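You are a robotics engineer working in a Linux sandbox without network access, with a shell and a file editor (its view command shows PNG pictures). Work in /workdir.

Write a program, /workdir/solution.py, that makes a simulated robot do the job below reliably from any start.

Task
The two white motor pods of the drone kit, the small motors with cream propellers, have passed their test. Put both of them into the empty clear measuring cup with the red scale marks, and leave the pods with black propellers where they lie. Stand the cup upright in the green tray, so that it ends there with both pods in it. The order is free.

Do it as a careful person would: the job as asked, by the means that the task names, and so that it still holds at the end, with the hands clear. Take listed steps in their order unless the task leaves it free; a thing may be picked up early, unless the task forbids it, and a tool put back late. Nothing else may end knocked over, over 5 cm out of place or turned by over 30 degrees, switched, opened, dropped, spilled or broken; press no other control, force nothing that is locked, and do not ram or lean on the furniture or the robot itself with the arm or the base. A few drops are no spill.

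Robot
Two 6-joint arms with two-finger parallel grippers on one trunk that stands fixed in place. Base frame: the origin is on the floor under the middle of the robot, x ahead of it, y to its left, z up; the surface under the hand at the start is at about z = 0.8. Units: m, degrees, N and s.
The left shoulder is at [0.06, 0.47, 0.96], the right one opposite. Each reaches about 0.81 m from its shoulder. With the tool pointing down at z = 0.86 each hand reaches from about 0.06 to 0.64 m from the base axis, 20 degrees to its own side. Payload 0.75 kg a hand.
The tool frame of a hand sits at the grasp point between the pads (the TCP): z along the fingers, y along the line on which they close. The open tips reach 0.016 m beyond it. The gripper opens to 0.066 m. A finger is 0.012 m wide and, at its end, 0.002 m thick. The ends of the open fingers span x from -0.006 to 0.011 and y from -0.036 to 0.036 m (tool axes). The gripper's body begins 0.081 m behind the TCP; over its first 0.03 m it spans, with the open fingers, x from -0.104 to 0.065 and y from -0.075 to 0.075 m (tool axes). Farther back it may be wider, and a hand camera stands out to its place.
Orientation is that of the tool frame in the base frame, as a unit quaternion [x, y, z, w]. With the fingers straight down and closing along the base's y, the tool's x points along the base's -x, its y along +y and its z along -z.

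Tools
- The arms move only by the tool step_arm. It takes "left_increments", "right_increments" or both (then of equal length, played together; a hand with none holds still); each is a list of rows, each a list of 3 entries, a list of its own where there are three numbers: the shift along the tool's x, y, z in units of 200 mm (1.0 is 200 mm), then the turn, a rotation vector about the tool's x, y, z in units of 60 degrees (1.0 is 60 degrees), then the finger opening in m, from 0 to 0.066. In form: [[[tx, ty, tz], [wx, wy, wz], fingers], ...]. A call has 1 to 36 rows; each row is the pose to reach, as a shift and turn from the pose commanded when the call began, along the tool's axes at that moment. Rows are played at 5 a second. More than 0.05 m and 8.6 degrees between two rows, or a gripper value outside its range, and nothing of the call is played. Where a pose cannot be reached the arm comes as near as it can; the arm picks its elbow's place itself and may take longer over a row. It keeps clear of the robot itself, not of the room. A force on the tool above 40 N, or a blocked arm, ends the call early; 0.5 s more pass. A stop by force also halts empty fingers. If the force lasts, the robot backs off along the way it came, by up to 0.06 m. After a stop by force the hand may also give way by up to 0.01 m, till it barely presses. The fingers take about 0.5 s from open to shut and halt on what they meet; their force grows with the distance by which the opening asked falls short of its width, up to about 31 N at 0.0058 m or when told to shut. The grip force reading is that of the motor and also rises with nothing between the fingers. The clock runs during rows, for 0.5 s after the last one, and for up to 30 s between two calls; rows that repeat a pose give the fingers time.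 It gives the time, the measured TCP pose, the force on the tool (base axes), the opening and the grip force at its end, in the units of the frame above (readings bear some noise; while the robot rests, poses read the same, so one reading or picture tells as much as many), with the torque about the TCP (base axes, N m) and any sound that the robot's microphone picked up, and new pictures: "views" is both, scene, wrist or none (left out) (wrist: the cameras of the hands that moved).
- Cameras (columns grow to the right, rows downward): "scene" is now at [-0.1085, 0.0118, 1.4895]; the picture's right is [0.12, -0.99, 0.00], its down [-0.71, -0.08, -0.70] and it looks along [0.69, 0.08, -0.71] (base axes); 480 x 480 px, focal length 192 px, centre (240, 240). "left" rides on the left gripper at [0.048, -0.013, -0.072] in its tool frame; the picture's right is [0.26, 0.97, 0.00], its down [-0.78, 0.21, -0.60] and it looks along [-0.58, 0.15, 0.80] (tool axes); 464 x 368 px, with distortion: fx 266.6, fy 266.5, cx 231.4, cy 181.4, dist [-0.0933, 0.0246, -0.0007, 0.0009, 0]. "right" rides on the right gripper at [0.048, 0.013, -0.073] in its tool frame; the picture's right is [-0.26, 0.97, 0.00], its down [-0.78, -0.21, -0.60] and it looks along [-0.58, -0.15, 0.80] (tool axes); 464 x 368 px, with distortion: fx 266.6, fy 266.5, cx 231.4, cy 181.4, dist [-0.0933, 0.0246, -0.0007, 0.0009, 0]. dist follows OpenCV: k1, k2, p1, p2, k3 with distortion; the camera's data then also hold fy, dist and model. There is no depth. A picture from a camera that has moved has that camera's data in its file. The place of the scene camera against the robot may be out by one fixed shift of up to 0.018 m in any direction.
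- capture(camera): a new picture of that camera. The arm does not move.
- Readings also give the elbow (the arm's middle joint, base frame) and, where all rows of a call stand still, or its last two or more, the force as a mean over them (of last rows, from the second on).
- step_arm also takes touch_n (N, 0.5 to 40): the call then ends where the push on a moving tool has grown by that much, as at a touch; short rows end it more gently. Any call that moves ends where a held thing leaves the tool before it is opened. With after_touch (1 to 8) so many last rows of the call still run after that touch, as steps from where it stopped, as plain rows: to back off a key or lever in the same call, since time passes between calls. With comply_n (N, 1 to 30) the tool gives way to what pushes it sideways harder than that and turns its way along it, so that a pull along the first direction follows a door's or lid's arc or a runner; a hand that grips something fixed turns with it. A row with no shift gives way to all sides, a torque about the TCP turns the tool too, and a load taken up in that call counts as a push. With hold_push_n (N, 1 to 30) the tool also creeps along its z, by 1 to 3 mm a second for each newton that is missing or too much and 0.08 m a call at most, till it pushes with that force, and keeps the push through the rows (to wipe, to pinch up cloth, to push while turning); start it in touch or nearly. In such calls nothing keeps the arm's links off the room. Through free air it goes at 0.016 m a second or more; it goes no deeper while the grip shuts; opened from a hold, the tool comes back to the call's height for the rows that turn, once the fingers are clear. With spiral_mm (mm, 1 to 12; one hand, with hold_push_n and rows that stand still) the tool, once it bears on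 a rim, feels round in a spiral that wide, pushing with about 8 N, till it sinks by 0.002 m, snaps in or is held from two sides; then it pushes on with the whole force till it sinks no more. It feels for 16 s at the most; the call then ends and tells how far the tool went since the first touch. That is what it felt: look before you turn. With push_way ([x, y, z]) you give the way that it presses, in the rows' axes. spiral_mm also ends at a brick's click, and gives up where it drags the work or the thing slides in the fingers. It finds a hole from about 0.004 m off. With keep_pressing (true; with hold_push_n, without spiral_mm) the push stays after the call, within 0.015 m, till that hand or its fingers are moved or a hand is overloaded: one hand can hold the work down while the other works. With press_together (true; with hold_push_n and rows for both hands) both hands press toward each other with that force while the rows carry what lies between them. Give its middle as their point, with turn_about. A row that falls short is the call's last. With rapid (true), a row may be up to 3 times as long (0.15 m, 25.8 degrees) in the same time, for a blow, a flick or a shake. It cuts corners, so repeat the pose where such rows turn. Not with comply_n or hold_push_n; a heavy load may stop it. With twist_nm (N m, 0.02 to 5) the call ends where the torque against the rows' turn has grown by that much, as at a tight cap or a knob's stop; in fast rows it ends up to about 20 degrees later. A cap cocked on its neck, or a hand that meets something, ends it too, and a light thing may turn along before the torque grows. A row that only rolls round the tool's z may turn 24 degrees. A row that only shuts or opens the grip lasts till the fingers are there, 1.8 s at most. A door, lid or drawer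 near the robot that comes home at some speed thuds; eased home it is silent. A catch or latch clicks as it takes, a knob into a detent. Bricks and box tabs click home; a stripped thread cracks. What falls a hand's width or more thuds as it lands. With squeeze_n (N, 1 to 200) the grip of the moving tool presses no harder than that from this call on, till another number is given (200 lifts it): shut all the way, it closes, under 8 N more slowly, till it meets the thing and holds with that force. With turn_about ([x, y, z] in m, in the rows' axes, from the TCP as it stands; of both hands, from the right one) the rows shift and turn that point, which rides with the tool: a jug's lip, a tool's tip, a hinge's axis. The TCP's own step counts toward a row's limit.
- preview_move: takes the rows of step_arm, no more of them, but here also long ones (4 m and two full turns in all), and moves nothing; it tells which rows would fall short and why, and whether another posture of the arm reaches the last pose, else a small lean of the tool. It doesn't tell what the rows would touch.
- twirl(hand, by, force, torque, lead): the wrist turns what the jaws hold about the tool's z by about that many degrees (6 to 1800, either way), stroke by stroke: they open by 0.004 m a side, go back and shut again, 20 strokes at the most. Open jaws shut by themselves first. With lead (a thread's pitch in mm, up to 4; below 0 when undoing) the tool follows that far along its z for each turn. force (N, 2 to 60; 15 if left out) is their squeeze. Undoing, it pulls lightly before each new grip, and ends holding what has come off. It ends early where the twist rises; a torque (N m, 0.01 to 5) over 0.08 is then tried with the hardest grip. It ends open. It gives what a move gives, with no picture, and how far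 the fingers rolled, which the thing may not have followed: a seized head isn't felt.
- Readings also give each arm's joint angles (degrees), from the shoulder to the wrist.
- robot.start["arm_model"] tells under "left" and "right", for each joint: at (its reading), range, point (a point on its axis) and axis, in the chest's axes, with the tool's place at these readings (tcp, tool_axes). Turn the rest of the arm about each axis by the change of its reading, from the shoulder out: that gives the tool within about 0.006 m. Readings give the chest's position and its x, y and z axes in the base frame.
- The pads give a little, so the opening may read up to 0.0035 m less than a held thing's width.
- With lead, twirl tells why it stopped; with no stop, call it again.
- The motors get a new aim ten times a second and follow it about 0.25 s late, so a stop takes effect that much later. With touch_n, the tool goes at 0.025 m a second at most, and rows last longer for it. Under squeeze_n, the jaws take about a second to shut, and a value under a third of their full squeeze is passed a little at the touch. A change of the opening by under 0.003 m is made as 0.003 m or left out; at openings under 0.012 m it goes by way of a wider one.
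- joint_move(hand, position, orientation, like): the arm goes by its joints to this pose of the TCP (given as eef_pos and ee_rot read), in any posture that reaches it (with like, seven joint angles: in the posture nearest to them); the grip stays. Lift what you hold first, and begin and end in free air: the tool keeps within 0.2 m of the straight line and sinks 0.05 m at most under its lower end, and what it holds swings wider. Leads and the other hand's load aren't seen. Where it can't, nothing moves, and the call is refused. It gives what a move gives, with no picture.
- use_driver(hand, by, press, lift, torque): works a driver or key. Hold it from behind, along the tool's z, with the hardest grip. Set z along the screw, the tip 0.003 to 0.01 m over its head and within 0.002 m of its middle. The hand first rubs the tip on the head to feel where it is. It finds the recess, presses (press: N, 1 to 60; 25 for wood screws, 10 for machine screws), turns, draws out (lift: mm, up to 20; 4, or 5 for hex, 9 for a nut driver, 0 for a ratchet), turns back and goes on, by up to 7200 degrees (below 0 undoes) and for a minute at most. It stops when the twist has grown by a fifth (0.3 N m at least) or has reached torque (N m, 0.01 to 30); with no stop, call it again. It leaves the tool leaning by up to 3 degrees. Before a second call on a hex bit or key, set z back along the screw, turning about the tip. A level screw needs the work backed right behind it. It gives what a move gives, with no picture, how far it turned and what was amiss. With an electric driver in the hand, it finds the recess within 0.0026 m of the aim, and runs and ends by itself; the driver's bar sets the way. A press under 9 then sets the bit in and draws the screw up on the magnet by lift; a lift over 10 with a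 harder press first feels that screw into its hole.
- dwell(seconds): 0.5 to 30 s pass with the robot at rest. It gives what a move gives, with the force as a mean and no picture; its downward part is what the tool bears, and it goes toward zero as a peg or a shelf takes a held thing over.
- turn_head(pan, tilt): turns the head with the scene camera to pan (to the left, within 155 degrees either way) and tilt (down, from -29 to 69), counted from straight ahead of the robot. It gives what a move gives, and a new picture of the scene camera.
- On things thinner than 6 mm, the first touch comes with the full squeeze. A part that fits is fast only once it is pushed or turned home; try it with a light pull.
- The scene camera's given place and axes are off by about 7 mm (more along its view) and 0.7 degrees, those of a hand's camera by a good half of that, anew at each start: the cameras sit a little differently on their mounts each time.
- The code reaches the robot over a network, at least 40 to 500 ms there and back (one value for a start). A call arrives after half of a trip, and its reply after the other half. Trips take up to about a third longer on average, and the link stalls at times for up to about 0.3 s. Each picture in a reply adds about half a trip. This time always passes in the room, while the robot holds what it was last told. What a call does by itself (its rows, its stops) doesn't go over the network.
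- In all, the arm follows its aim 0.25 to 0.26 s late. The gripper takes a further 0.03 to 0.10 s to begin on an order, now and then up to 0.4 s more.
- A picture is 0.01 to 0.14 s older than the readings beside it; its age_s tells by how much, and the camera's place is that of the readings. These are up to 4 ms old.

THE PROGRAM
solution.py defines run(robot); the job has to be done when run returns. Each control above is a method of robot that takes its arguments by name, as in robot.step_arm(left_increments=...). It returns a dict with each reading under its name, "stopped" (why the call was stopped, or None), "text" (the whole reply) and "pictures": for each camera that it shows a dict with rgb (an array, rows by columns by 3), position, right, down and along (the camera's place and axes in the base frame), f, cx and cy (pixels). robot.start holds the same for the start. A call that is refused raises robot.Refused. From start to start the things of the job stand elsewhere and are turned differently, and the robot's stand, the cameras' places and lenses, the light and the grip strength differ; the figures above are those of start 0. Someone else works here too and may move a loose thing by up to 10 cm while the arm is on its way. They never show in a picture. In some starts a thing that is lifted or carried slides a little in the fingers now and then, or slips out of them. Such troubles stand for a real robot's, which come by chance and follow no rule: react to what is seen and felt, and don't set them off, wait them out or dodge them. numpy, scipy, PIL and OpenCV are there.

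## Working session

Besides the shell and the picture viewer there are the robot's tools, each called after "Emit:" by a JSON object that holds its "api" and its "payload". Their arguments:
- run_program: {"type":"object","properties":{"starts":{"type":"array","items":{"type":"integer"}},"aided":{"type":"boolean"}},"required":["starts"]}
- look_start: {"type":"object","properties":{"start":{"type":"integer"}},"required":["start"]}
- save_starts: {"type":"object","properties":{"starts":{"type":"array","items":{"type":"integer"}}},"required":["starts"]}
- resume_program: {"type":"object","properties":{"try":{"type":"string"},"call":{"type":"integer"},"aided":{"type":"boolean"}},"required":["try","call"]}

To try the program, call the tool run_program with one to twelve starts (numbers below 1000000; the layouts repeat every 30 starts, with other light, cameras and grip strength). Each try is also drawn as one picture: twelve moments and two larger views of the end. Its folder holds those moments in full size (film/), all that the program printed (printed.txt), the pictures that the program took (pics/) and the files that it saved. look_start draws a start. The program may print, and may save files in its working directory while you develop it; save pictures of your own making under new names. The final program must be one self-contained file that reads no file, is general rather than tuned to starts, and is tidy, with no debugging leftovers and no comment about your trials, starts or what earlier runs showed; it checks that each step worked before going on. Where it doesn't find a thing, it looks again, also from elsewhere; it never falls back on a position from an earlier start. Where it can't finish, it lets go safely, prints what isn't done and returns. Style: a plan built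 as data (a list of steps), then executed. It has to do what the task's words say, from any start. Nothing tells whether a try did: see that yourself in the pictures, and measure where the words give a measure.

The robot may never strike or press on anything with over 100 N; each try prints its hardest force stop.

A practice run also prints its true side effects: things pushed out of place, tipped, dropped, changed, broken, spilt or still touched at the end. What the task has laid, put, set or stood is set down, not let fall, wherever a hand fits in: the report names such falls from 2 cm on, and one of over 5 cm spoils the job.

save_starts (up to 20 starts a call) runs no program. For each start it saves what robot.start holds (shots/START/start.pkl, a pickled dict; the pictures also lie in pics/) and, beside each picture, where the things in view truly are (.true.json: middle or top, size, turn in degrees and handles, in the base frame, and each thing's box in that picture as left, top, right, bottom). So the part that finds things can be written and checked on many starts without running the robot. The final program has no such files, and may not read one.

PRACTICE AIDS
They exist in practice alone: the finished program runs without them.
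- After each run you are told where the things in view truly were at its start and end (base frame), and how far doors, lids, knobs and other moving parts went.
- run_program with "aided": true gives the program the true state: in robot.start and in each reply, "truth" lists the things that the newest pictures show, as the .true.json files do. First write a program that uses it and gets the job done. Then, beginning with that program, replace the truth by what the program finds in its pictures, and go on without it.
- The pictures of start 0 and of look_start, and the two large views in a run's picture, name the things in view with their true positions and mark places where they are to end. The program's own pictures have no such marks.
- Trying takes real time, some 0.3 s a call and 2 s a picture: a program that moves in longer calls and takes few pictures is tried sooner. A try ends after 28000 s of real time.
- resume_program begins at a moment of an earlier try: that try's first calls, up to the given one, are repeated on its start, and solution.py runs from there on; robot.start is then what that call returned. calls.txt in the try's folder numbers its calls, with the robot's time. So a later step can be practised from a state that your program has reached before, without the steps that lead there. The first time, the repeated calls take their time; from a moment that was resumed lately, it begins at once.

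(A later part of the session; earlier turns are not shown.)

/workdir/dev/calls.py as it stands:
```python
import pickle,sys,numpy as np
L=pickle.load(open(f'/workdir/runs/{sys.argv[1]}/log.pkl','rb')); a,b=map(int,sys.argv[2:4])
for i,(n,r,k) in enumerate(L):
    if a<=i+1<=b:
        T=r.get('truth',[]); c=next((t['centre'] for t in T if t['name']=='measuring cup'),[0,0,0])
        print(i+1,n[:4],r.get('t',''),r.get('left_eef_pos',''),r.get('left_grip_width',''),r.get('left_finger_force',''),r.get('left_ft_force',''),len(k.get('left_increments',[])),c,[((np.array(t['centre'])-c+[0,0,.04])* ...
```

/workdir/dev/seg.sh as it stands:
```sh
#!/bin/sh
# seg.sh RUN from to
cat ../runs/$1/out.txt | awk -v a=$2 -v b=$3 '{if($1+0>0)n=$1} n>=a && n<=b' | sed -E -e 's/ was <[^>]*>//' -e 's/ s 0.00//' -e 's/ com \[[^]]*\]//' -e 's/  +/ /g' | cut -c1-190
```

Emit:
{"api": "run_program", "payload": {"starts": [60,61,62,65,66,67,68], "aided": true}}

```text
start 60: the program ran to its end; ended at 881 s after 335 calls; force stops 0; side effects: none; picture: runs/033_start60/film.png
truly, at the start (base frame, m): white clockwise motor pod middle [0.654, 0.169, 0.82], turned 2.0 degrees; measuring cup middle [0.315, 0.273, 0.84], turned -127.0 degrees; white clockwise motor pod middle [0.578, 0.102, 0.816], turned -63.0 degrees; green pass tray top [0.319, -0.116, 0.803], turned 153.0 degrees; pass tray middle [0.319, -0.116, 0.811], turned 153.0 degrees; arm card middle [0.497, 0.234, 0.804], turned 177.0 degrees; zip bag middle [0.508, 0.118, 0.803], its own corners [[0.462, 0.15, 0.804], [0.458, 0.092, 0.805], [0.552, 0.086, 0.802], [0.556, 0.144, 0.805]], 100% lying open; charging lead middle [0.507, 0.12, 0.801]; guide cover middle [0.56, 0.241, 0.803], turned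 to -0.0 degrees (shut 0.0, open 178.0); build guide middle [0.56, 0.241, 0.802], turned -86.0 degrees; parts list middle [0.565, 0.239, 0.8], its own corners [[0.487, 0.288, 0.8], [0.494, 0.18, 0.8], [0.644, 0.191, 0.8], [0.636, 0.298, 0.8]], 100% lying open; hub power key middle [0.523, 0.423, 0.806], slid to -0.0 (shut 0.0, open 0.002); arm card middle [0.532, -0.024, 0.801], turned -88.0 degrees; arm card middle [0.591, 0.231, 0.806], turned 180.0 degrees; black anticlockwise motor pod middle [0.589, 0.166, 0.821], turned 87.0 degrees; arm card middle [0.597, 0.242, 0.804], turned -180.0 degrees
truly, at the end (base frame, m): white clockwise motor pod middle [0.312, -0.109, 0.864], turned -120.0 degrees; measuring cup middle [0.321, -0.116, 0.844], turned -126.0 degrees; white clockwise motor pod middle [0.31, -0.104, 0.877], turned 121.0 degrees; green pass tray top [0.319, -0.116, 0.803], turned 153.0 degrees; throttle dial middle [0.6, -0.22, 0.852], turned to 0.0 degrees (shut 0.0, open 120.0); charger mode slider middle [0.602, -0.366, 0.838], slid to 0.0 (shut 0.0, open 0.032); flight cell middle [0.518, -0.346, 0.804], turned -7.0 degrees; flight hub middle [0.55, 0.45, 0.809], turned -90.0 degrees; charger start key middle [0.603, -0.436, 0.833], slid to -0.0 (shut 0.0, open 0.002); thrust stand middle [0.63, -0.18, 0.846], turned -90.0 degrees; flight cell middle [0.51, -0.402, 0.804], turned 6.0 degrees; cell charger middle [0.64, -0.4, 0.817], turned -90.0 degrees; thrust stand switch middle [0.666, -0.132, 0.841], turned to 0.0 degrees (shut 0.0, open 24.0); flight cell middle [0.518, -0.458, 0.804], turned 19.0 degrees; mixing pot middle [0.7, 0.3, 0.82], turned -90.0 degrees; arm card middle [0.597, 0.242, 0.804], turned -180.0 degrees
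truly, parts that move: guide cover turns from 0 (shut) to 178 (open) degrees: -0 at the start, -0 to -0 on the way, -0 at the end; hub power key slides from 0 (shut) to 2 (open) mm: -0 at the start, -0 to -0 on the way, -0 at the end; charger mode slider slides from 0 (shut) to 32 (open) mm: 0 at the start, 0 to 0 on the way, 0 at the end; throttle dial turns from 0 (shut) to 120 (open) degrees: 0 at the start, 0 to 0 on the way, 0 at the end; propeller turns from 0 (shut) to 360 (open) degrees: 1.3 at the start, -24 to 10 on the way, -24 at the end; propeller turns from 0 (shut) to 360 (open) degrees: 0 at the start, 0 to 0 on the way, 0 at the end; propeller turns from 0 (shut) to 360 (open) degrees: 1.3 at the start, 1.3 to 1.3 on the way, 1.3 at the end; charger start key slides from 0 (shut) to 2 (open) mm: -0 at the start, -0 to -0 on the way, -0 at the end
Trying to bring it over the cup: the fingers have closed further.
Trying to put it into the cup: the cup may have been moved.
Trying to pick up the other white pod: no way to reach a pod's guard.
Trying to pick up the other white pod: no way to reach a pod's guard.
Trying to put it into the cup as well: the fingers have closed further.
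Both white pods are in the cup, and the cup stands in the tray.

start 61: the program ran to its end; ended at 1141 s after 470 calls; force stops 0; side effects: none; picture: runs/033_start61/film.png
truly, at the start (base frame, m): white clockwise motor pod middle [0.704, 0.119, 0.82], turned 2.0 degrees; measuring cup middle [0.384, 0.245, 0.84], turned -77.0 degrees; white clockwise motor pod middle [0.628, 0.052, 0.816], turned -63.0 degrees; green pass tray top [0.313, -0.108, 0.803], turned 149.0 degrees; pass tray middle [0.313, -0.108, 0.811], turned 149.0 degrees; arm card middle [0.547, 0.184, 0.804], turned 177.0 degrees; hub power key middle [0.573, 0.373, 0.806], slid to -0.0 (shut 0.0, open 0.002); guide cover middle [0.61, 0.19, 0.803], turned to -0.0 degrees (shut 0.0, open 178.0); build guide middle [0.61, 0.19, 0.802], turned -86.0 degrees; micro plug middle [0.528, 0.056, 0.802], turned -93.0 degrees; flight hub middle [0.6, 0.4, 0.809], turned -90.0 degrees; zip bag middle [0.558, 0.068, 0.803], its own corners [[0.512, 0.1, 0.804], [0.508, 0.042, 0.805], [0.602, 0.036, 0.802], [0.606, 0.094, 0.805]], 100% lying open; charging lead middle [0.557, 0.07, 0.801]; USB plug middle [0.568, 0.074, 0.803], turned -124.0 degrees; arm card middle [0.641, 0.181, 0.806], turned 180.0 degrees; arm card middle [0.647, 0.192, 0.804], turned -180.0 degrees
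truly, at the end (base frame, m): white clockwise motor pod middle [0.307, -0.115, 0.875], turned -112.0 degrees; measuring cup middle [0.316, -0.103, 0.844], turned -80.0 degrees; white clockwise motor pod middle [0.323, -0.104, 0.864], turned -96.0 degrees; green pass tray top [0.313, -0.108, 0.803], turned 149.0 degrees; throttle dial middle [0.65, -0.27, 0.852], turned to 0.0 degrees (shut 0.0, open 120.0); flight hub middle [0.6, 0.4, 0.809], turned -90.0 degrees; flight cell middle [0.568, -0.396, 0.804], turned -7.0 degrees; charger mode slider middle [0.652, -0.416, 0.838], slid to 0.0 (shut 0.0, open 0.032); thrust stand middle [0.68, -0.23, 0.846], turned -90.0 degrees; flight cell middle [0.56, -0.452, 0.804], turned 6.0 degrees; thrust stand switch middle [0.716, -0.182, 0.841], turned to 0.0 degrees (shut 0.0, open 24.0); bench remote middle [0.729, 0.56, 0.814], turned -90.0 degrees; cell charger middle [0.69, -0.45, 0.817], turned -90.0 degrees; flight cell middle [0.568, -0.508, 0.804], turned 19.0 degrees; arm card middle [0.582, -0.075, 0.801], turned -88.0 degrees; propeller middle [0.324, -0.099, 0.885], turned to -111.0 degrees (shut 0.0, open 360.0)
truly, parts that move: hub power key slides from 0 (shut) to 2 (open) mm: -0 at the start, -0 to -0 on the way, -0 at the end; guide cover turns from 0 (shut) to 178 (open) degrees: -0 at the start, -0 to -0 on the way, -0 at the end; charger start key slides from 0 (shut) to 2 (open) mm: -0 at the start, -0 to -0 on the way, -0 at the end; throttle dial turns from 0 (shut) to 120 (open) degrees: 0 at the start, 0 to 0 on the way, 0 at the end; propeller turns from 0 (shut) to 360 (open) degrees: 1.3 at the start, -179.3 to 1.3 on the way, -111 at the end; charger mode slider slides from 0 (shut) to 32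 (open) mm: 0 at the start, 0 to 0 on the way, 0 at the end; thrust stand switch turns from 0 (shut) to 24 (open) degrees: 0 at the start, 0 to 0 on the way, 0 at the end; propeller turns from 0 (shut) to 360 (open) degrees: 0 at the start, 0 to 0 on the way, 0 at the end
Trying to stand the cup in the tray: the tray may have been moved.
Trying to bring it over the cup: the fingers have closed further.
Trying to bring that one over the cup: the fingers have closed further.
Trying to find both white pods: a white pod is not to be seen.
Trying to pick up the other white pod: no way to reach a pod's guard.
Trying to bring that one over the cup: the fingers have closed further.
Both white pods are in the cup, and the cup stands in the tray.

start 62: the program ran to its end; ended at 2141 s after 803 calls; force stops 0; side effects: nut cup tipped; picture: runs/033_start62/film.png
truly, at the start (base frame, m): white clockwise motor pod middle [0.654, 0.069, 0.82], turned 2.0 degrees; measuring cup middle [0.402, 0.049, 0.84], turned 82.0 degrees; white clockwise motor pod middle [0.578, 0.002, 0.816], turned -63.0 degrees; green pass tray top [0.261, -0.111, 0.803], turned 73.0 degrees; pass tray middle [0.261, -0.111, 0.811], turned 73.0 degrees; arm card middle [0.532, -0.124, 0.801], turned -88.0 degrees; zip bag middle [0.508, 0.018, 0.803], its own corners [[0.462, 0.05, 0.804], [0.458, -0.008, 0.805], [0.552, -0.014, 0.802], [0.556, 0.044, 0.805]], 100% lying open; charging lead middle [0.507, 0.02, 0.801]; arm card middle [0.497, 0.134, 0.804], turned 177.0 degrees; throttle dial middle [0.6, -0.32, 0.852], turned to 0.0 degrees (shut 0.0, open 120.0); propeller middle [0.586, 0.023, 0.821], turned to 0.0 degrees (shut 0.0, open 360.0); drone canopy middle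 [0.618, -0.039, 0.809], turned -90.0 degrees; thrust stand middle [0.63, -0.28, 0.846], turned -90.0 degrees; guide cover middle [0.56, 0.141, 0.803], turned to -0.0 degrees (shut 0.0, open 178.0); build guide middle [0.56, 0.141, 0.802], turned -86.0 degrees; thrust stand switch middle [0.666, -0.232, 0.841], turned to 0.0 degrees (shut 0.0, open 24.0)
truly, at the end (base frame, m): white clockwise motor pod middle [0.243, -0.154, 0.829], turned 21.0 degrees; measuring cup middle [0.245, -0.102, 0.84], turned 125.0 degrees; white clockwise motor pod middle [0.377, -0.019, 0.823], turned 55.0 degrees; green pass tray top [0.261, -0.111, 0.803], turned 73.0 degrees; flight hub middle [0.55, 0.35, 0.809], turned -90.0 degrees; charger mode slider middle [0.602, -0.466, 0.838], slid to 0.0 (shut 0.0, open 0.032); flight cell middle [0.518, -0.446, 0.804], turned -7.0 degrees; guide cover middle [0.56, 0.141, 0.803], turned to -0.0 degrees (shut 0.0, open 178.0); arm card middle [0.597, 0.142, 0.804], turned -180.0 degrees; mixing pot middle [0.7, 0.2, 0.82], turned -90.0 degrees; flight cell middle [0.51, -0.502, 0.804], turned 6.0 degrees; throttle dial middle [0.6, -0.32, 0.852], turned to 0.0 degrees (shut 0.0, open 120.0); arm card middle [0.591, 0.131, 0.806], turned 180.0 degrees; arm card middle [0.497, 0.134, 0.804], turned 177.0 degrees; charger start key middle [0.603, -0.536, 0.833], slid to -0.0 (shut 0.0, open 0.002); flight cell middle [0.518, -0.558, 0.804], turned 19.0 degrees
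truly, parts that move: throttle dial turns from 0 (shut) to 120 (open) degrees: 0 at the start, 0 to 0 on the way, 0 at the end; propeller turns from 0 (shut) to 360 (open) degrees: 0 at the start, 0 to 94.5 on the way, -0 at the end; guide cover turns from 0 (shut) to 178 (open) degrees: -0 at the start, -0 to -0 on the way, -0 at the end; thrust stand switch turns from 0 (shut) to 24 (open) degrees: 0 at the start, 0 to 0 on the way, 0 at the end; hub power key slides from 0 (shut) to 2 (open) mm: -0 at the start, -0 to -0 on the way, -0 at the end; pair key slides from 0 (shut) to 2 (open) mm: -0 at the start, -0 to -0 on the way, -0 at the end; test key slides from 0 (shut) to 2 (open) mm: -0 at the start, -0 to -0 on the way, -0 at the end; charger mode slider slides from 0 (shut) to 32 (open) mm: 0 at the start, 0 to 0 on the way, 0 at the end
Trying to take hold of the cup: the cup may have been moved.
Trying to take hold of the cup: the cup may have been moved.
Trying to find the cup and see what is in it: the cup has been moved.
Trying to bring it over the cup: the fingers have closed further.
Trying to bring it over the cup: the fingers have closed further.
Trying to find the cup and see what is in it: the cup is not to be seen.
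Trying to find the cup and see what is in it: the cup is not to be seen.
Trying to find the cup and see what is in it: the cup is not to be seen.
Trying to find the cup and see what is in it: the cup is not to be seen.
Trying to find the cup and see what is in it: the cup is not to be seen.
Trying to find the cup and see what is in it: the cup is not to be seen.
Trying to find the cup and see what is in it: the cup is not to be seen.
Trying to find the cup and see what is in it: the cup is not to be seen.
Trying to find the cup and see what is in it: the cup is not to be seen.
Trying to find the cup and see what is in it: the cup is not to be seen.
Trying to find the cup and see what is in it: the cup is not to be seen.
Trying to find the cup and see what is in it: the cup is not to be seen.
Trying to find the cup and see what is in it: the cup is not to be seen.
Trying to find the cup and see what is in it: the cup is not to be seen.
Trying to find the cup and see what is in it: the cup is not to be seen.
Trying to find the cup and see what is in it: the cup is not to be seen.
Trying to find the cup and see what is in it: the cup is not to be seen.
Trying to find the cup and see what is in it: the cup is not to be seen.
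Trying to find the cup and see what is in it: the cup is not to be seen.
Trying to find the cup and see what is in it: the cup is not to be seen.
Not done: could not look over the bench, nor do the steps after that.

start 65: the program ran to its end; ended at 736 s after 306 calls; force stops 0; side effects: none; picture: runs/033_start65/film.png
truly, at the start (base frame, m): white clockwise motor pod middle [0.654, 0.119, 0.82], turned 2.0 degrees; measuring cup middle [0.321, 0.16, 0.84], turned -40.0 degrees; white clockwise motor pod middle [0.578, 0.052, 0.816], turned -63.0 degrees; green pass tray top [0.28, -0.006, 0.803], turned -98.0 degrees; pass tray middle [0.28, -0.006, 0.811], turned -98.0 degrees; arm card middle [0.497, 0.184, 0.804], turned 177.0 degrees; zip bag middle [0.508, 0.068, 0.803], its own corners [[0.462, 0.1, 0.804], [0.458, 0.042, 0.805], [0.552, 0.036, 0.802], [0.556, 0.094, 0.805]], 100% lying open; charging lead middle [0.507, 0.07, 0.801]; arm card middle [0.532, -0.075, 0.801], turned -88.0 degrees; guide cover middle [0.56, 0.19, 0.803], turned to -0.0 degrees (shut 0.0, open 178.0); build guide middle [0.56, 0.19, 0.802], turned -86.0 degrees; hub power key middle [0.523, 0.373, 0.806], slid to -0.0 (shut 0.0, open 0.002); arm card middle [0.591, 0.181, 0.806], turned 180.0 degrees; black anticlockwise motor pod middle [0.589, 0.116, 0.821], turned 87.0 degrees; propeller middle [0.586, 0.073, 0.821], turned to 0.0 degrees (shut 0.0, open 360.0); arm card middle [0.597, 0.192, 0.804], turned -180.0 degrees
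truly, at the end (base frame, m): white clockwise motor pod middle [0.282, -0.003, 0.874], turned 10.0 degrees; measuring cup middle [0.28, -0.008, 0.844], turned -38.0 degrees; white clockwise motor pod middle [0.283, -0.011, 0.866], turned -129.0 degrees; green pass tray top [0.28, -0.006, 0.803], turned -98.0 degrees; guide cover middle [0.558, 0.195, 0.803], turned to -0.0 degrees (shut 0.0, open 178.0); flight hub middle [0.55, 0.4, 0.809], turned -90.0 degrees; arm card middle [0.596, 0.194, 0.804], turned -178.0 degrees; arm card middle [0.59, 0.184, 0.806], turned -179.0 degrees; arm card middle [0.497, 0.184, 0.804], turned 179.0 degrees; mixing pot middle [0.7, 0.25, 0.82], turned -90.0 degrees; charger mode slider middle [0.602, -0.416, 0.838], slid to 0.0 (shut 0.0, open 0.032); black anticlockwise motor pod middle [0.589, 0.116, 0.821], turned 85.0 degrees; charger start key middle [0.603, -0.486, 0.833], slid to -0.0 (shut 0.0, open 0.002); flight cell middle [0.51, -0.452, 0.804], turned 6.0 degrees; flight cell middle [0.518, -0.396, 0.804], turned -7.0 degrees; flight cell middle [0.518, -0.508, 0.804], turned 19.0 degrees
truly, parts that move: guide cover turns from 0 (shut) to 178 (open) degrees: -0 at the start, -0 to -0 on the way, -0 at the end; hub power key slides from 0 (shut) to 2 (open) mm: -0 at the start, -0 to -0 on the way, -0 at the end; propeller turns from 0 (shut) to 360 (open) degrees: 0 at the start, -1.4 to 53.4 on the way, -1.4 at the end; throttle dial turns from 0 (shut) to 120 (open) degrees: 0 at the start, 0 to 0 on the way, 0 at the end; propeller turns from 0 (shut) to 360 (open) degrees: 1.3 at the start, 1.3 to 1.3 on the way, 1.3 at the end; propeller turns from 0 (shut) to 360 (open) degrees: 0 at the start, 0 to 0 on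 the way, 0 at the end; test key slides from 0 (shut) to 2 (open) mm: -0 at the start, -0 to -0 on the way, -0 at the end; propeller turns from 0 (shut) to 360 (open) degrees: 0 at the start, 0 to 0 on the way, 0 at the end
Trying to find the cup and see what is in it: the cup has been moved.
Trying to stand the cup in the tray: the tray may have been moved.
Trying to bring it over the cup: the fingers have closed further.
Trying to bring that one over the cup: the fingers have closed further.
Trying to put it into the cup as well: the fingers have closed further.
Both white pods are in the cup, and the cup stands in the tray.

start 66: the program ran to its end; ended at 2269 s after 790 calls; force stops 0; side effects: nut cup tipped; nut cup was dropped, not set down; picture: runs/033_start66/film.png
truly, at the start (base frame, m): white clockwise motor pod middle [0.704, 0.169, 0.82], turned 2.0 degrees; measuring cup middle [0.288, 0.18, 0.84], turned -28.0 degrees; green pass tray top [0.359, 0.022, 0.803], turned -41.0 degrees; pass tray middle [0.359, 0.022, 0.811], turned -41.0 degrees; arm card middle [0.547, 0.234, 0.804], turned 177.0 degrees; arm card middle [0.582, -0.024, 0.801], turned -88.0 degrees; zip bag middle [0.558, 0.118, 0.803], its own corners [[0.512, 0.15, 0.804], [0.508, 0.092, 0.805], [0.602, 0.086, 0.802], [0.606, 0.144, 0.805]], 100% lying open; guide cover middle [0.61, 0.241, 0.803], turned to -0.0 degrees (shut 0.0, open 178.0); build guide middle [0.61, 0.241, 0.802], turned -86.0 degrees; hub power key middle [0.573, 0.423, 0.806], slid to -0.0 (shut 0.0, open 0.002); arm card middle [0.641, 0.231, 0.806], turned 180.0 degrees; black anticlockwise motor pod middle [0.639, 0.166, 0.821], turned 87.0 degrees; arm card middle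 [0.647, 0.242, 0.804], turned -180.0 degrees; flight hub middle [0.6, 0.45, 0.809], turned -90.0 degrees; propeller middle [0.651, 0.184, 0.806], turned to 1.3 degrees (shut 0.0, open 360.0)
truly, at the end (base frame, m): measuring cup middle [0.349, 0.062, 0.839], turned 0.0 degrees; white clockwise motor pod middle [0.269, 0.037, 0.82], turned -118.0 degrees; green pass tray top [0.375, 0.038, 0.803], turned -45.0 degrees; arm card middle [0.547, 0.234, 0.804], turned 177.0 degrees; guide cover middle [0.61, 0.241, 0.803], turned to -0.0 degrees (shut 0.0, open 178.0); arm card middle [0.641, 0.231, 0.806], turned 180.0 degrees; charger start key middle [0.653, -0.436, 0.833], slid to -0.0 (shut 0.0, open 0.002); flight cell middle [0.56, -0.402, 0.804], turned 6.0 degrees; charger mode slider middle [0.652, -0.366, 0.838], slid to 0.0 (shut 0.0, open 0.032); flight cell middle [0.568, -0.458, 0.804], turned 19.0 degrees; flight cell middle [0.56, -0.514, 0.804], turned 32.0 degrees; flight cell middle [0.568, -0.346, 0.804], turned -7.0 degrees; flight hub middle [0.6, 0.45, 0.809], turned -90.0 degrees; mixing pot middle [0.75, 0.3, 0.82], turned -90.0 degrees; cell charger middle [0.69, -0.4, 0.817], turned -90.0 degrees; spare clockwise propeller middle [0.554, -0.616, 0.807], turned -98.0 degrees
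truly, parts that move: guide cover turns from 0 (shut) to 178 (open) degrees: -0 at the start, -0 to -0 on the way, -0 at the end; hub power key slides from 0 (shut) to 2 (open) mm: -0 at the start, -0 to -0 on the way, -0 at the end; propeller turns from 0 (shut) to 360 (open) degrees: 1.3 at the start, 0 to 246.8 on the way, 0 at the end; charger mode slider slides from 0 (shut) to 32 (open) mm: 0 at the start, 0 to 0 on the way, 0 at the end; throttle dial turns from 0 (shut) to 120 (open) degrees: 0 at the start, 0 to 0 on the way, 0 at the end; propeller turns from 0 (shut) to 360 (open) degrees: 0 at the start, 0 to 0 on the way, 0 at the end; propeller turns from 0 (shut) to 360 (open) degrees: 1.3 at the start, 1.3 to 1.3 on the way, 1.3 at the end; charger start key slides from 0 (shut) to 2 (open) mm: -0 at the start, -0 to -0 on the way, -0 at the end
Trying to stand the cup in the tray: the tray may have been moved.
Trying to bring it over the cup: the fingers have closed further.
Trying to bring it over the cup: the fingers have closed further.
Trying to find the cup and see what is in it: the cup is not to be seen.
Trying to find the cup and see what is in it: the cup is not to be seen.
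Trying to find the cup and see what is in it: the cup is not to be seen.
Trying to find the cup and see what is in it: the cup is not to be seen.
Trying to find the cup and see what is in it: the cup is not to be seen.
Trying to find the cup and see what is in it: the cup is not to be seen.
Trying to find the cup and see what is in it: the cup is not to be seen.
Trying to find the cup and see what is in it: the cup is not to be seen.
Trying to find the cup and see what is in it: the cup is not to be seen.
Trying to find the cup and see what is in it: the cup is not to be seen.
Trying to find the cup and see what is in it: the cup is not to be seen.
Trying to find the cup and see what is in it: the cup is not to be seen.
Trying to find the cup and see what is in it: the cup is not to be seen.
Trying to find the cup and see what is in it: the cup is not to be seen.
Trying to find the cup and see what is in it: the cup is not to be seen.
Trying to find the cup and see what is in it: the cup is not to be seen.
Trying to find the cup and see what is in it: the cup is not to be seen.
Trying to find the cup and see what is in it: the cup is not to be seen.
Trying to find the cup and see what is in it: the cup is not to be seen.
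Trying to find the cup and see what is in it: the cup is not to be seen.
Not done: could not look over the bench, nor do the steps after that.

start 67: the program ran to its end; ended at 1521 s after 636 calls; force stops 0; side effects: none; picture: runs/033_start67/film.png
truly, at the start (base frame, m): white clockwise motor pod middle [0.654, 0.169, 0.82], turned 2.0 degrees; measuring cup middle [0.353, 0.25, 0.84], turned 4.0 degrees; white clockwise motor pod middle [0.578, 0.102, 0.816], turned -63.0 degrees; green pass tray top [0.356, -0.114, 0.803], turned 18.0 degrees; pass tray middle [0.356, -0.114, 0.811], turned 18.0 degrees; arm card middle [0.532, -0.024, 0.801], turned -88.0 degrees; micro plug middle [0.478, 0.106, 0.802], turned -93.0 degrees; arm card middle [0.497, 0.234, 0.804], turned 177.0 degrees; zip bag middle [0.508, 0.118, 0.803], its own corners [[0.462, 0.15, 0.804], [0.458, 0.092, 0.805], [0.552, 0.086, 0.802], [0.556, 0.144, 0.805]], 100% lying open; charging lead middle [0.507, 0.12, 0.801]; USB plug middle [0.518, 0.124, 0.803], turned -124.0 degrees; guide cover middle [0.56, 0.241, 0.803], turned to -0.0 degrees (shut 0.0, open 178.0); build guide middle [0.56, 0.241, 0.802], turned -86.0 degrees; throttle dial middle [0.6, -0.22, 0.852], turned to 0.0 degrees (shut 0.0, open 120.0); propeller middle [0.586, 0.123, 0.821], turned to 0.0 degrees (shut 0.0, open 360.0); black anticlockwise motor pod middle [0.589, 0.166, 0.821], turned 87.0 degrees
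truly, at the end (base frame, m): white clockwise motor pod middle [0.352, -0.104, 0.867], turned -139.0 degrees; measuring cup middle [0.353, -0.112, 0.844], turned 1.0 degrees; white clockwise motor pod middle [0.282, -0.133, 0.825], turned 144.0 degrees; green pass tray top [0.356, -0.114, 0.803], turned 18.0 degrees; cell charger middle [0.64, -0.4, 0.817], turned -90.0 degrees; guide cover middle [0.56, 0.241, 0.803], turned to -0.0 degrees (shut 0.0, open 178.0); arm card middle [0.591, 0.231, 0.806], turned 180.0 degrees; arm card middle [0.497, 0.234, 0.804], turned 177.0 degrees; mixing pot middle [0.7, 0.3, 0.82], turned -90.0 degrees; flight hub middle [0.55, 0.45, 0.809], turned -90.0 degrees; USB plug middle [0.518, 0.124, 0.803], turned -124.0 degrees; zip bag middle [0.508, 0.118, 0.803], its own corners [[0.462, 0.15, 0.804], [0.458, 0.092, 0.805], [0.552, 0.086, 0.804], [0.555, 0.144, 0.805]], 100% lying open; charging lead middle [0.507, 0.12, 0.801]; propeller tray middle [0.56, -0.62, 0.809], turned -90.0 degrees; spare anticlockwise propeller middle [0.614, -0.624, 0.807], turned -83.0 degrees; micro plug middle [0.478, 0.106, 0.802], turned -93.0 degrees
truly, parts that move: guide cover turns from 0 (shut) to 178 (open) degrees: -0 at the start, -0 to -0 on the way, -0 at the end; throttle dial turns from 0 (shut) to 120 (open) degrees: 0 at the start, 0 to 0 on the way, 0 at the end; propeller turns from 0 (shut) to 360 (open) degrees: 0 at the start, -261.4 to 61.6 on the way, -261.4 at the end; charger mode slider slides from 0 (shut) to 32 (open) mm: 0 at the start, 0 to 0 on the way, 0 at the end; propeller turns from 0 (shut) to 360 (open) degrees: 1.3 at the start, 1.3 to 1.3 on the way, 1.3 at the end; propeller turns from 0 (shut) to 360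 (open) degrees: 0 at the start, 0 to 0.4 on the way, 0.4 at the end; propeller turns from 0 (shut) to 360 (open) degrees: 0 at the start, 0 to 0 on the way, 0 at the end; charger start key slides from 0 (shut) to 2 (open) mm: -0 at the start, -0 to -0 on the way, -0 at the end
Trying to bring it over the cup: the fingers have closed further.
Trying to bring it over the cup: the fingers have closed further.
Trying to pick up the other white pod: no way to reach a pod's guard.
Trying to pick up the other white pod: no way to reach a pod's guard.
Trying to pick up the other white pod: no way to reach a pod's guard.
Trying to pick up the other white pod: no way to reach a pod's guard.
Trying to pick up the other white pod: no way to reach a pod's guard.
Trying to pick up the other white pod: no way to reach a pod's guard.
Trying to pick up the other white pod: no way to reach a pod's guard.
Trying to pick up the other white pod: no way to reach a pod's guard.
Trying to pick up the other white pod: no way to reach a pod's guard.
Trying to pick up the other white pod: no way to reach a pod's guard.
Trying to pick up the other white pod: no way to reach a pod's guard.
Trying to pick up the other white pod: no way to reach a pod's guard.
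Trying to pick up the other white pod: no way to reach a pod's guard.
Trying to pick up the other white pod: no way to reach a pod's guard.
Not done: could not choose an arm that can reach the pods, nor do the steps after that.

start 68: the program ran to its end; ended at 1219 s after 502 calls; force stops 0; side effects: none; picture: runs/033_start68/film.png
truly, at the start (base frame, m): white clockwise motor pod middle [0.654, 0.169, 0.82], turned 2.0 degrees; measuring cup middle [0.418, 0.187, 0.84], turned 98.0 degrees; white clockwise motor pod middle [0.578, 0.102, 0.816], turned -63.0 degrees; green pass tray top [0.307, -0.05, 0.803], turned 52.0 degrees; pass tray middle [0.307, -0.05, 0.811], turned 52.0 degrees; arm card middle [0.497, 0.234, 0.804], turned 177.0 degrees; hub power key middle [0.523, 0.423, 0.806], slid to -0.0 (shut 0.0, open 0.002); guide cover middle [0.56, 0.241, 0.803], turned to -0.0 degrees (shut 0.0, open 178.0); build guide middle [0.56, 0.241, 0.802], turned -86.0 degrees; parts list middle [0.565, 0.239, 0.8], its own corners [[0.487, 0.288, 0.8], [0.494, 0.18, 0.8], [0.644, 0.191, 0.8], [0.636, 0.298, 0.8]], 100% lying open; flight hub middle [0.55, 0.45, 0.809], turned -90.0 degrees; arm card middle [0.591, 0.231, 0.806], turned 180.0 degrees; micro plug middle [0.478, 0.106, 0.802], turned -93.0 degrees; arm card middle [0.597, 0.242, 0.804], turned -180.0 degrees; zip bag middle [0.508, 0.118, 0.803], its own corners [[0.462, 0.15, 0.804], [0.458, 0.092, 0.805], [0.552, 0.086, 0.802], [0.556, 0.144, 0.805]], 100% lying open; charging lead middle [0.507, 0.12, 0.801]
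truly, at the end (base frame, m): white clockwise motor pod middle [0.313, -0.051, 0.88], turned 97.0 degrees; measuring cup middle [0.309, -0.05, 0.844], turned 95.0 degrees; white clockwise motor pod middle [0.312, -0.055, 0.865], turned -151.0 degrees; green pass tray top [0.307, -0.05, 0.803], turned 52.0 degrees; guide cover middle [0.56, 0.241, 0.803], turned to -0.0 degrees (shut 0.0, open 178.0); charger start key middle [0.603, -0.436, 0.833], slid to -0.0 (shut 0.0, open 0.002); arm card middle [0.591, 0.231, 0.806], turned 180.0 degrees; arm card middle [0.597, 0.242, 0.804], turned -180.0 degrees; arm card middle [0.497, 0.234, 0.804], turned 177.0 degrees; charger mode slider middle [0.602, -0.366, 0.838], slid to 0.0 (shut 0.0, open 0.032); flight cell middle [0.518, -0.458, 0.804], turned 19.0 degrees; flight cell middle [0.51, -0.402, 0.804], turned 6.0 degrees; cell charger middle [0.64, -0.4, 0.817], turned -90.0 degrees; mixing pot middle [0.7, 0.3, 0.82], turned -90.0 degrees; flight cell middle [0.518, -0.346, 0.804], turned -7.0 degrees; flight cell middle [0.51, -0.514, 0.804], turned 32.0 degrees
truly, parts that move: hub power key slides from 0 (shut) to 2 (open) mm: -0 at the start, -0 to -0 on the way, -0 at the end; guide cover turns from 0 (shut) to 178 (open) degrees: -0 at the start, -0 to -0 on the way, -0 at the end; charger start key slides from 0 (shut) to 2 (open) mm: -0 at the start, -0 to -0 on the way, -0 at the end; throttle dial turns from 0 (shut) to 120 (open) degrees: 0 at the start, 0 to 0 on the way, 0 at the end; propeller turns from 0 (shut) to 360 (open) degrees: 1.3 at the start, 0 to 53.3 on the way, 1.3 at the end; charger mode slider slides from 0 (shut) to 32 (open) mm: 0 at the start, 0 to 0 on the way, 0 at the end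; propeller turns from 0 (shut) to 360 (open) degrees: 0 at the start, 0 to 0.2 on the way, 0.2 at the end; propeller turns from 0 (shut) to 360 (open) degrees: 1.3 at the start, 1.3 to 1.3 on the way, 1.3 at the end
Trying to bring it over the cup: the fingers have closed further.
Trying to bring that one over the cup: the fingers have closed further.
Trying to bring that one over the cup: the pod does not show in the fingers.
Trying to bring that one over the cup: the fingers have closed further.
Trying to find both white pods: a white pod is not to be seen.
Trying to bring that one over the cup: the cup may have been moved.
Both white pods are in the cup, and the cup stands in the tray.
```

```bash
cd /workdir/dev; for r in 62 66; do echo == $r; grep -n -E "FAULT|## moved|PRINT" ../runs/033_start$r/out.txt | grep -v "not to be seen" | tail -9 | cut -c1-170; done; echo; grep -E -A3 "FAULT" ../runs/033_start66/out.txt | cut -c1-200 | tail -12
```

```text
== 62
30:   ## moved 105 measuring cup [0.303, -0.013, 0.88] [0.258, -0.111, 0.878] 1
32:   ## moved 107 measuring cup [0.258, -0.111, 0.878] [0.259, -0.112, 0.851] 0
33:   ## moved 108 measuring cup [0.259, -0.112, 0.851] [0.261, -0.113, 0.844] 0
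57:FAULT 18 [0.3265, -0.0891, 1.0073] 0.0
58:PRINT Trying to bring it over the cup: the fingers have closed further.
83:   ## moved 248 measuring cup [0.261, -0.113, 0.844] [0.245, -0.102, 0.84] 70
84:FAULT 17 [0.2184, -0.1181, 0.9676] 0.0
85:PRINT Trying to bring it over the cup: the fingers have closed further.
187:PRINT Not done: could not look over the bench, nor do the steps after that.
== 66
76:   ## moved 216 measuring cup [0.359, 0.025, 0.844] [0.372, 0.035, 0.865] 33
77:   ## moved 216 pass tray [0.359, 0.022, 0.811] [0.375, 0.038, 0.811] 0
80:   ## moved 217 measuring cup [0.372, 0.035, 0.865] [0.372, 0.034, 0.909] 34
81:   ## moved 218 measuring cup [0.372, 0.034, 0.909] [0.372, 0.035, 0.93] 34
85:   ## moved 220 measuring cup [0.372, 0.035, 0.93] [0.38, 0.056, 0.947] 35
87:   ## moved 221 measuring cup [0.38, 0.056, 0.947] [0.349, 0.062, 0.839] 71
88:FAULT 14 [0.3307, 0.0272, 0.9764] 0.0
89:PRINT Trying to bring it over the cup: the fingers have closed further.
190:PRINT Not done: could not look over the bench, nor do the steps after that.

FAULT 14 [0.3307, 0.0272, 0.9764] 0.0
PRINT Trying to bring it over the cup: the fingers have closed further.
222 t628 held <W hub [0.3692 0.0398 0.9682] z [-0.14  0.17 -0.98] b 34 s 0.00 mid [  2.   5. 184.] com [ 13.   9. 183.] up [ 0.07  0.21 -0.98]> was <W hub [0.3653 0.0434 0.9569] z [-0.47  0.05 -0.88] 
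223 t631 STEP find the cup and see what is in it
```

```bash
cd /workdir/dev; ./seg.sh 033_start66 150 222; python calls.py 033_start66 205 222; echo; ./seg.sh 033_start62 225 250;  python calls.py 033_start62 244 250
```

```text
154 t435 pods at [0.606 0.46 0.82 ] []
154 t435 STEP find both white pods
166 t477 pods at [0.668 0.156 0.82 ] 
 <b hub [0.6953 0.1066 0.8037] z [-0.09 -0.99 -0.1 ] b 56 s 0.48>
 <W hub [0.6893 0.1884 0.8042] z [-0.01 0.99 -0.11] b 54 s 0.43>
 <W hub [0.6337 0.1254 0.8208] z [0.76 0.48 0.44] b -32 s 0.42>
 <b hub [0.649 0.1864 0.8053] z [ 0.94 0.33 -0.03] b 54 s 0.40>
166 t477 STEP pick up a white pod
171 t498 ready <W hub [0.6354 0.1243 0.8199] z [0.74 0.49 0.46] b -32 s 0.29> shift 0.0002109 0.3816
 hub err(tool) [ 0.6 -1.5 -1.3] axis err [ 2.8 -0. 0.7] q [ 36. 44. 64. -18. 35. -16.]
178 t514 shut 0.0022
 TRUE cup [0.361, 0.021, 0.844] 0 [[343.0, 148.0, 16.0], [266.0, 79.0, 14.0]]
181 t520 held <W hub [0.6264 0.1209 0.9308] z [0.76 0.46 0.46] b -32> 0.2827 0.0022
 hub err(tool) [-0.4 -1.3 -2. ] axis err [0.1 0. 0. ] q [ 36. 43. 50. -13. 51. -22.]
181 t520 STEP bring it over the cup
STOPPED 184 stopped in row 13 (left hand): the held thing left the tool; the commanded pose is now the 0.0 [ 73. 24. 0. 81. -47. 55. 114.]
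 ## moved 184 measuring cup [0.361, 0.021, 0.844] [0.359, 0.025, 0.844] 0
PRINT Trying to bring it over the cup: the fingers have closed further.
185 t532 held <W hub [ 0.3412 -0.0333 0.9653] z [-0.15 0.9 -0.41] b -32 mid [ -2. -67. 176.] up [ 0.42 -0.81 -0.41]> 0.02512 0
 hub err(tool) [30.6 87.1 70.8] axis err [ 5.7 -1. -56.9] q [ 73. 24. 81. -47. 55. 114.]
186 t535 STEP find the cup and see what is in it
198 t566 cup [0.3562 0.0264 0.803 ] 0.5053 lately [0.356 0.0259 0.803 ] 0.4523
198 t566 contents 
 <W hub [0.3515 0.0194 0.8613] z [-0.6 -0.47 -0.65] b 34 s 0.60 mid [-1. -5. 82.] up [ 0.76 0.03 -0.65]>
 TRUE cup [0.359, 0.025, 0.844] 0 [[1.0, -4.0, 81.0]]
198 t566 STEP find the green tray
205 t588 tray [0.3564 0.0235 0.8 ] 138 0.7918
205 t588 STEP pick up a white pod
210 t601 ready <W hub [0.3518 0.0198 0.8613] z [-0.63 -0.44 -0.64] b 34 s 0.40 mid [ 0. -5. 82.] up [ 0.76 0.06 -0.64]> shift 0.0003331 0.2462
 hub err(tool) [0.4 0.9 1.2] axis err [-0.2 0.1 -1.9] q [ 79. 27. 98. -68. 51. 56.]
 ## moved 216 measuring cup [0.359, 0.025, 0.844] [0.372, 0.035, 0.865] 33
 ## moved 216 pass tray [0.359, 0.022, 0.811] [0.375, 0.038, 0.811] 0
216 t615 shut 0.0021
 TRUE cup [0.372, 0.035, 0.865] 33 [[332.0, 134.0, -5.0], [-16.0, -16.0, 76.0]]
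 ## moved 217 measuring cup [0.372, 0.035, 0.865] [0.372, 0.034, 0.909] 34
 ## moved 218 measuring cup [0.372, 0.034, 0.909] [0.372, 0.035, 0.93] 34
219 t620 held <W hub [0.3585 0.0213 0.9408] z [-0.3 -0.21 -0.93] b 34 mid [ -3. -10. 161.] up [ 0.37 0.02 -0.93]> 0.1652 0.0021
 hub err(tool) [ 37.5 -63.3 40.6] axis err [-4.4 -0.7 2. ] q [ 76. 24. 93. -62. 52. 45.]
219 t620 STEP bring it over the cup
 ## moved 220 measuring cup [0.372, 0.035, 0.93] [0.38, 0.056, 0.947] 35
SOUND 221 heard thud
 ## moved 221 measuring cup [0.38, 0.056, 0.947] [0.349, 0.062, 0.839] 71
FAULT 14 [0.3307, 0.0272, 0.9764] 0.0
PRINT Trying to bring it over the cup: the fingers have closed further.
222 t628 held <W hub [0.3692 0.0398 0.9682] z [-0.14 0.17 -0.98] b 34 mid [ 2. 5. 184.] up [ 0.07 0.21 -0.98]> 0.1771 0
205 capt      0 [0.359, 0.025, 0.844] [[1, -4, 81]] 
206 step 594.4 [0.3011, 0.0057, 0.9699] 0.0157 0.2 [1.3, -1.9, 4.4] 14 [0.359, 0.025, 0.844] [[1, -4, 81]] 
207 step 597.4 [0.301, 0.0081, 0.9083] 0.0157 0.1 [1.4, -2.8, 4.0] 10 [0.359, 0.025, 0.844] [[1, -4, 81]] 
208 step 599.3 [0.3009, 0.0078, 0.9083] 0.0157 0.0 [1.7, -7.3, -4.6] 4 [0.359, 0.025, 0.844] [[1, -4, 81]] 
209 step 601.1 [0.3014, 0.0077, 0.9091] 0.0157 0.1 [2.4, -12.7, -3.9] 4 [0.359, 0.025, 0.844] [[1, -4, 81]] 
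210 capt      0 [0.359, 0.025, 0.844] [[345, 144, 16], [1, -4, 81]] 
211 step 604.5 [0.3187, 0.0035, 0.8964] 0.0157 0.0 [-5.1, 14.1, 2.7] 8 [0.359, 0.025, 0.844] [[345, 144, 16], [1, -4, 81]] 
212 step 606.4 [0.3244, 0.0033, 0.8923] 0.0157 0.0 [-4.8, 16.1, 2.5] 5 [0.359, 0.025, 0.844] [[345, 144, 16], [1, -4, 81]] 
213 step 608.2 [0.3245, 0.0052, 0.8887] 0.0157 0.0 [0.9, 0.8, 2.0] 4 [0.359, 0.025, 0.844] [[345, 144, 16], [1, -4, 81]] 
214 step 610.0 [0.3245, 0.0035, 0.8905] 0.0157 0.1 [-3.2, 14.5, 2.3] 4 [0.359, 0.025, 0.844] [[345, 144, 16], [1, -4, 81]] 
215 step 611.8 [0.3246, 0.003, 0.8908] 0.0157 0.0 [-1.7, 13.7, 1.9] 4 [0.359, 0.025, 0.844] [[345, 144, 16], [1, -4, 81]] 
216 step 614.7 [0.3246, 0.0016, 0.8918] 0.0021 32.8 [-3.2, 14.7, 2.8] 8 [0.372, 0.035, 0.865] [[332, 134, -5], [-16, -16, 76]] 
217 step 618.2 [0.324, 0.0005, 0.9357] 0.0021 32.5 [0.3, 2.0, -8.4] 12 [0.372, 0.034, 0.909] [[332, 135, -49], [-16, -16, 76]] 
218 step 620.4 [0.3239, 0.0011, 0.9567] 0.0021 32.8 [1.0, 2.7, -9.9] 5 [0.372, 0.035, 0.93] [[332, 134, -70], [-17, -16, 76]] 
219 capt      0 [0.372, 0.035, 0.93] [[-17, -16, 76]] 
220 step 624.5 [0.3306, 0.0265, 0.9766] 0.0021 32.7 [4.2, -18.1, -1.8] 9 [0.38, 0.056, 0.947] [[-15, -19, 75]] 
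221 step 628.3 [0.3307, 0.0272, 0.9764] 0.0 25.8 [4.8, -14.1, -1.7] 12 [0.349, 0.062, 0.839] [[-80, -25, 21]] 
222 capt      0 [0.349, 0.062, 0.839] [] 

228 t603 pods at [ 0.3235 -0.1235 0.82 ] 
 <W hub [ 0.3572 -0.0352 0.8015] z [ 0.06 0.08 -0.99] b 64 s 0.62>
228 t603 STEP pick up a white pod
234 t625 ready <W hub [0.6309 0.0777 0.8039] z [-0.01 1. -0.09] b 56 s 0.35> shift 0.0002497 0.433
 hub err(tool) [ 1.8 3.7 -2. ] axis err [-0.6 0. 0.3] q [ 42. 51. 56. -36. 43. 58.]
241 t638 shut 0.0027
 TRUE cup [0.261, -0.113, 0.844] 0 [[393.0, 182.0, 18.0], [116.0, 94.0, 19.0]]
244 t644 held <W hub [0.6311 0.0792 0.9122] z [-0.01 1. -0.08] b 56> 0.5374 0.0027
 hub err(tool) [ 1.6 3.2 -2.7] axis err [-0.6 -0. -0.3] q [ 41. 51. 38. -28. 58. 46.]
244 t644 STEP bring it over the cup
246 t650 held <W hub [ 0.2198 -0.1419 0.9311] z [ 0.05 0.77 -0.64] b 56 mid [-16. -33. 148.] up [ 0.51 -0.58 -0.64]> 0.4445 0.0027
 hub err(tool) [ 0.4 -1.1 -0.4] axis err [-0.4 -0. -0.2] q [ 82. 27. 83. -45. 31. 114.]
246 t650 confirm 0.8808 2
 ## moved 248 measuring cup [0.261, -0.113, 0.844] [0.245, -0.102, 0.84] 70
FAULT 17 [0.2184, -0.1181, 0.9676] 0.0
PRINT Trying to bring it over the cup: the fingers have closed further.
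249 t655 held <W hub [ 0.2184 -0.1414 0.9316] z [ 0.04 0.77 -0.64] b 56 mid [-17. -32. 148.] up [ 0.5 -0.58 -0.64]> 0.003488 0
 hub err(tool) [45.6 44.6 88.6] axis err [-16.6 -0.8 -37.4] q [ 82. 27. 83. -45. 32. 114.]
250 t658 STEP find the cup and see what is in it
244 capt      0 [0.261, -0.113, 0.844] [[393, 184, 125], [116, 94, 19]] 
245 step 650.2 [0.2195, -0.1186, 0.9671] 0.0027 22.1 [2.9, -20.4, -1.6] 22 [0.261, -0.113, 0.844] [[-14, -32, 150], [116, 94, 19]] 
246 capt      0 [0.261, -0.113, 0.844] [[-14, -32, 150], [116, 94, 19]] 
247 step 651.6 [0.2192, -0.1185, 0.9671] 0.0027 22.2 [2.8, -11.8, -4.7] 1 [0.261, -0.113, 0.844] [[-14, -32, 150], [116, 94, 19]] 
248 step 655.1 [0.2184, -0.1181, 0.9676] 0.0 17.0 [1.5, -9.8, -3.6] 12 [0.245, -0.102, 0.84] [[-2, -52, 29], [132, 83, 23]] 
249 capt      0 [0.245, -0.102, 0.84] [[-2, -52, 29], [132, 83, 23]] 
250 step 657.5 [0.2189, -0.1182, 0.9684] 0.01 0.1 [2.2, -6.6, -3.3] 5 [0.245, -0.102, 0.84] [[-2, -52, 29], [132, 83, 23]] 
```

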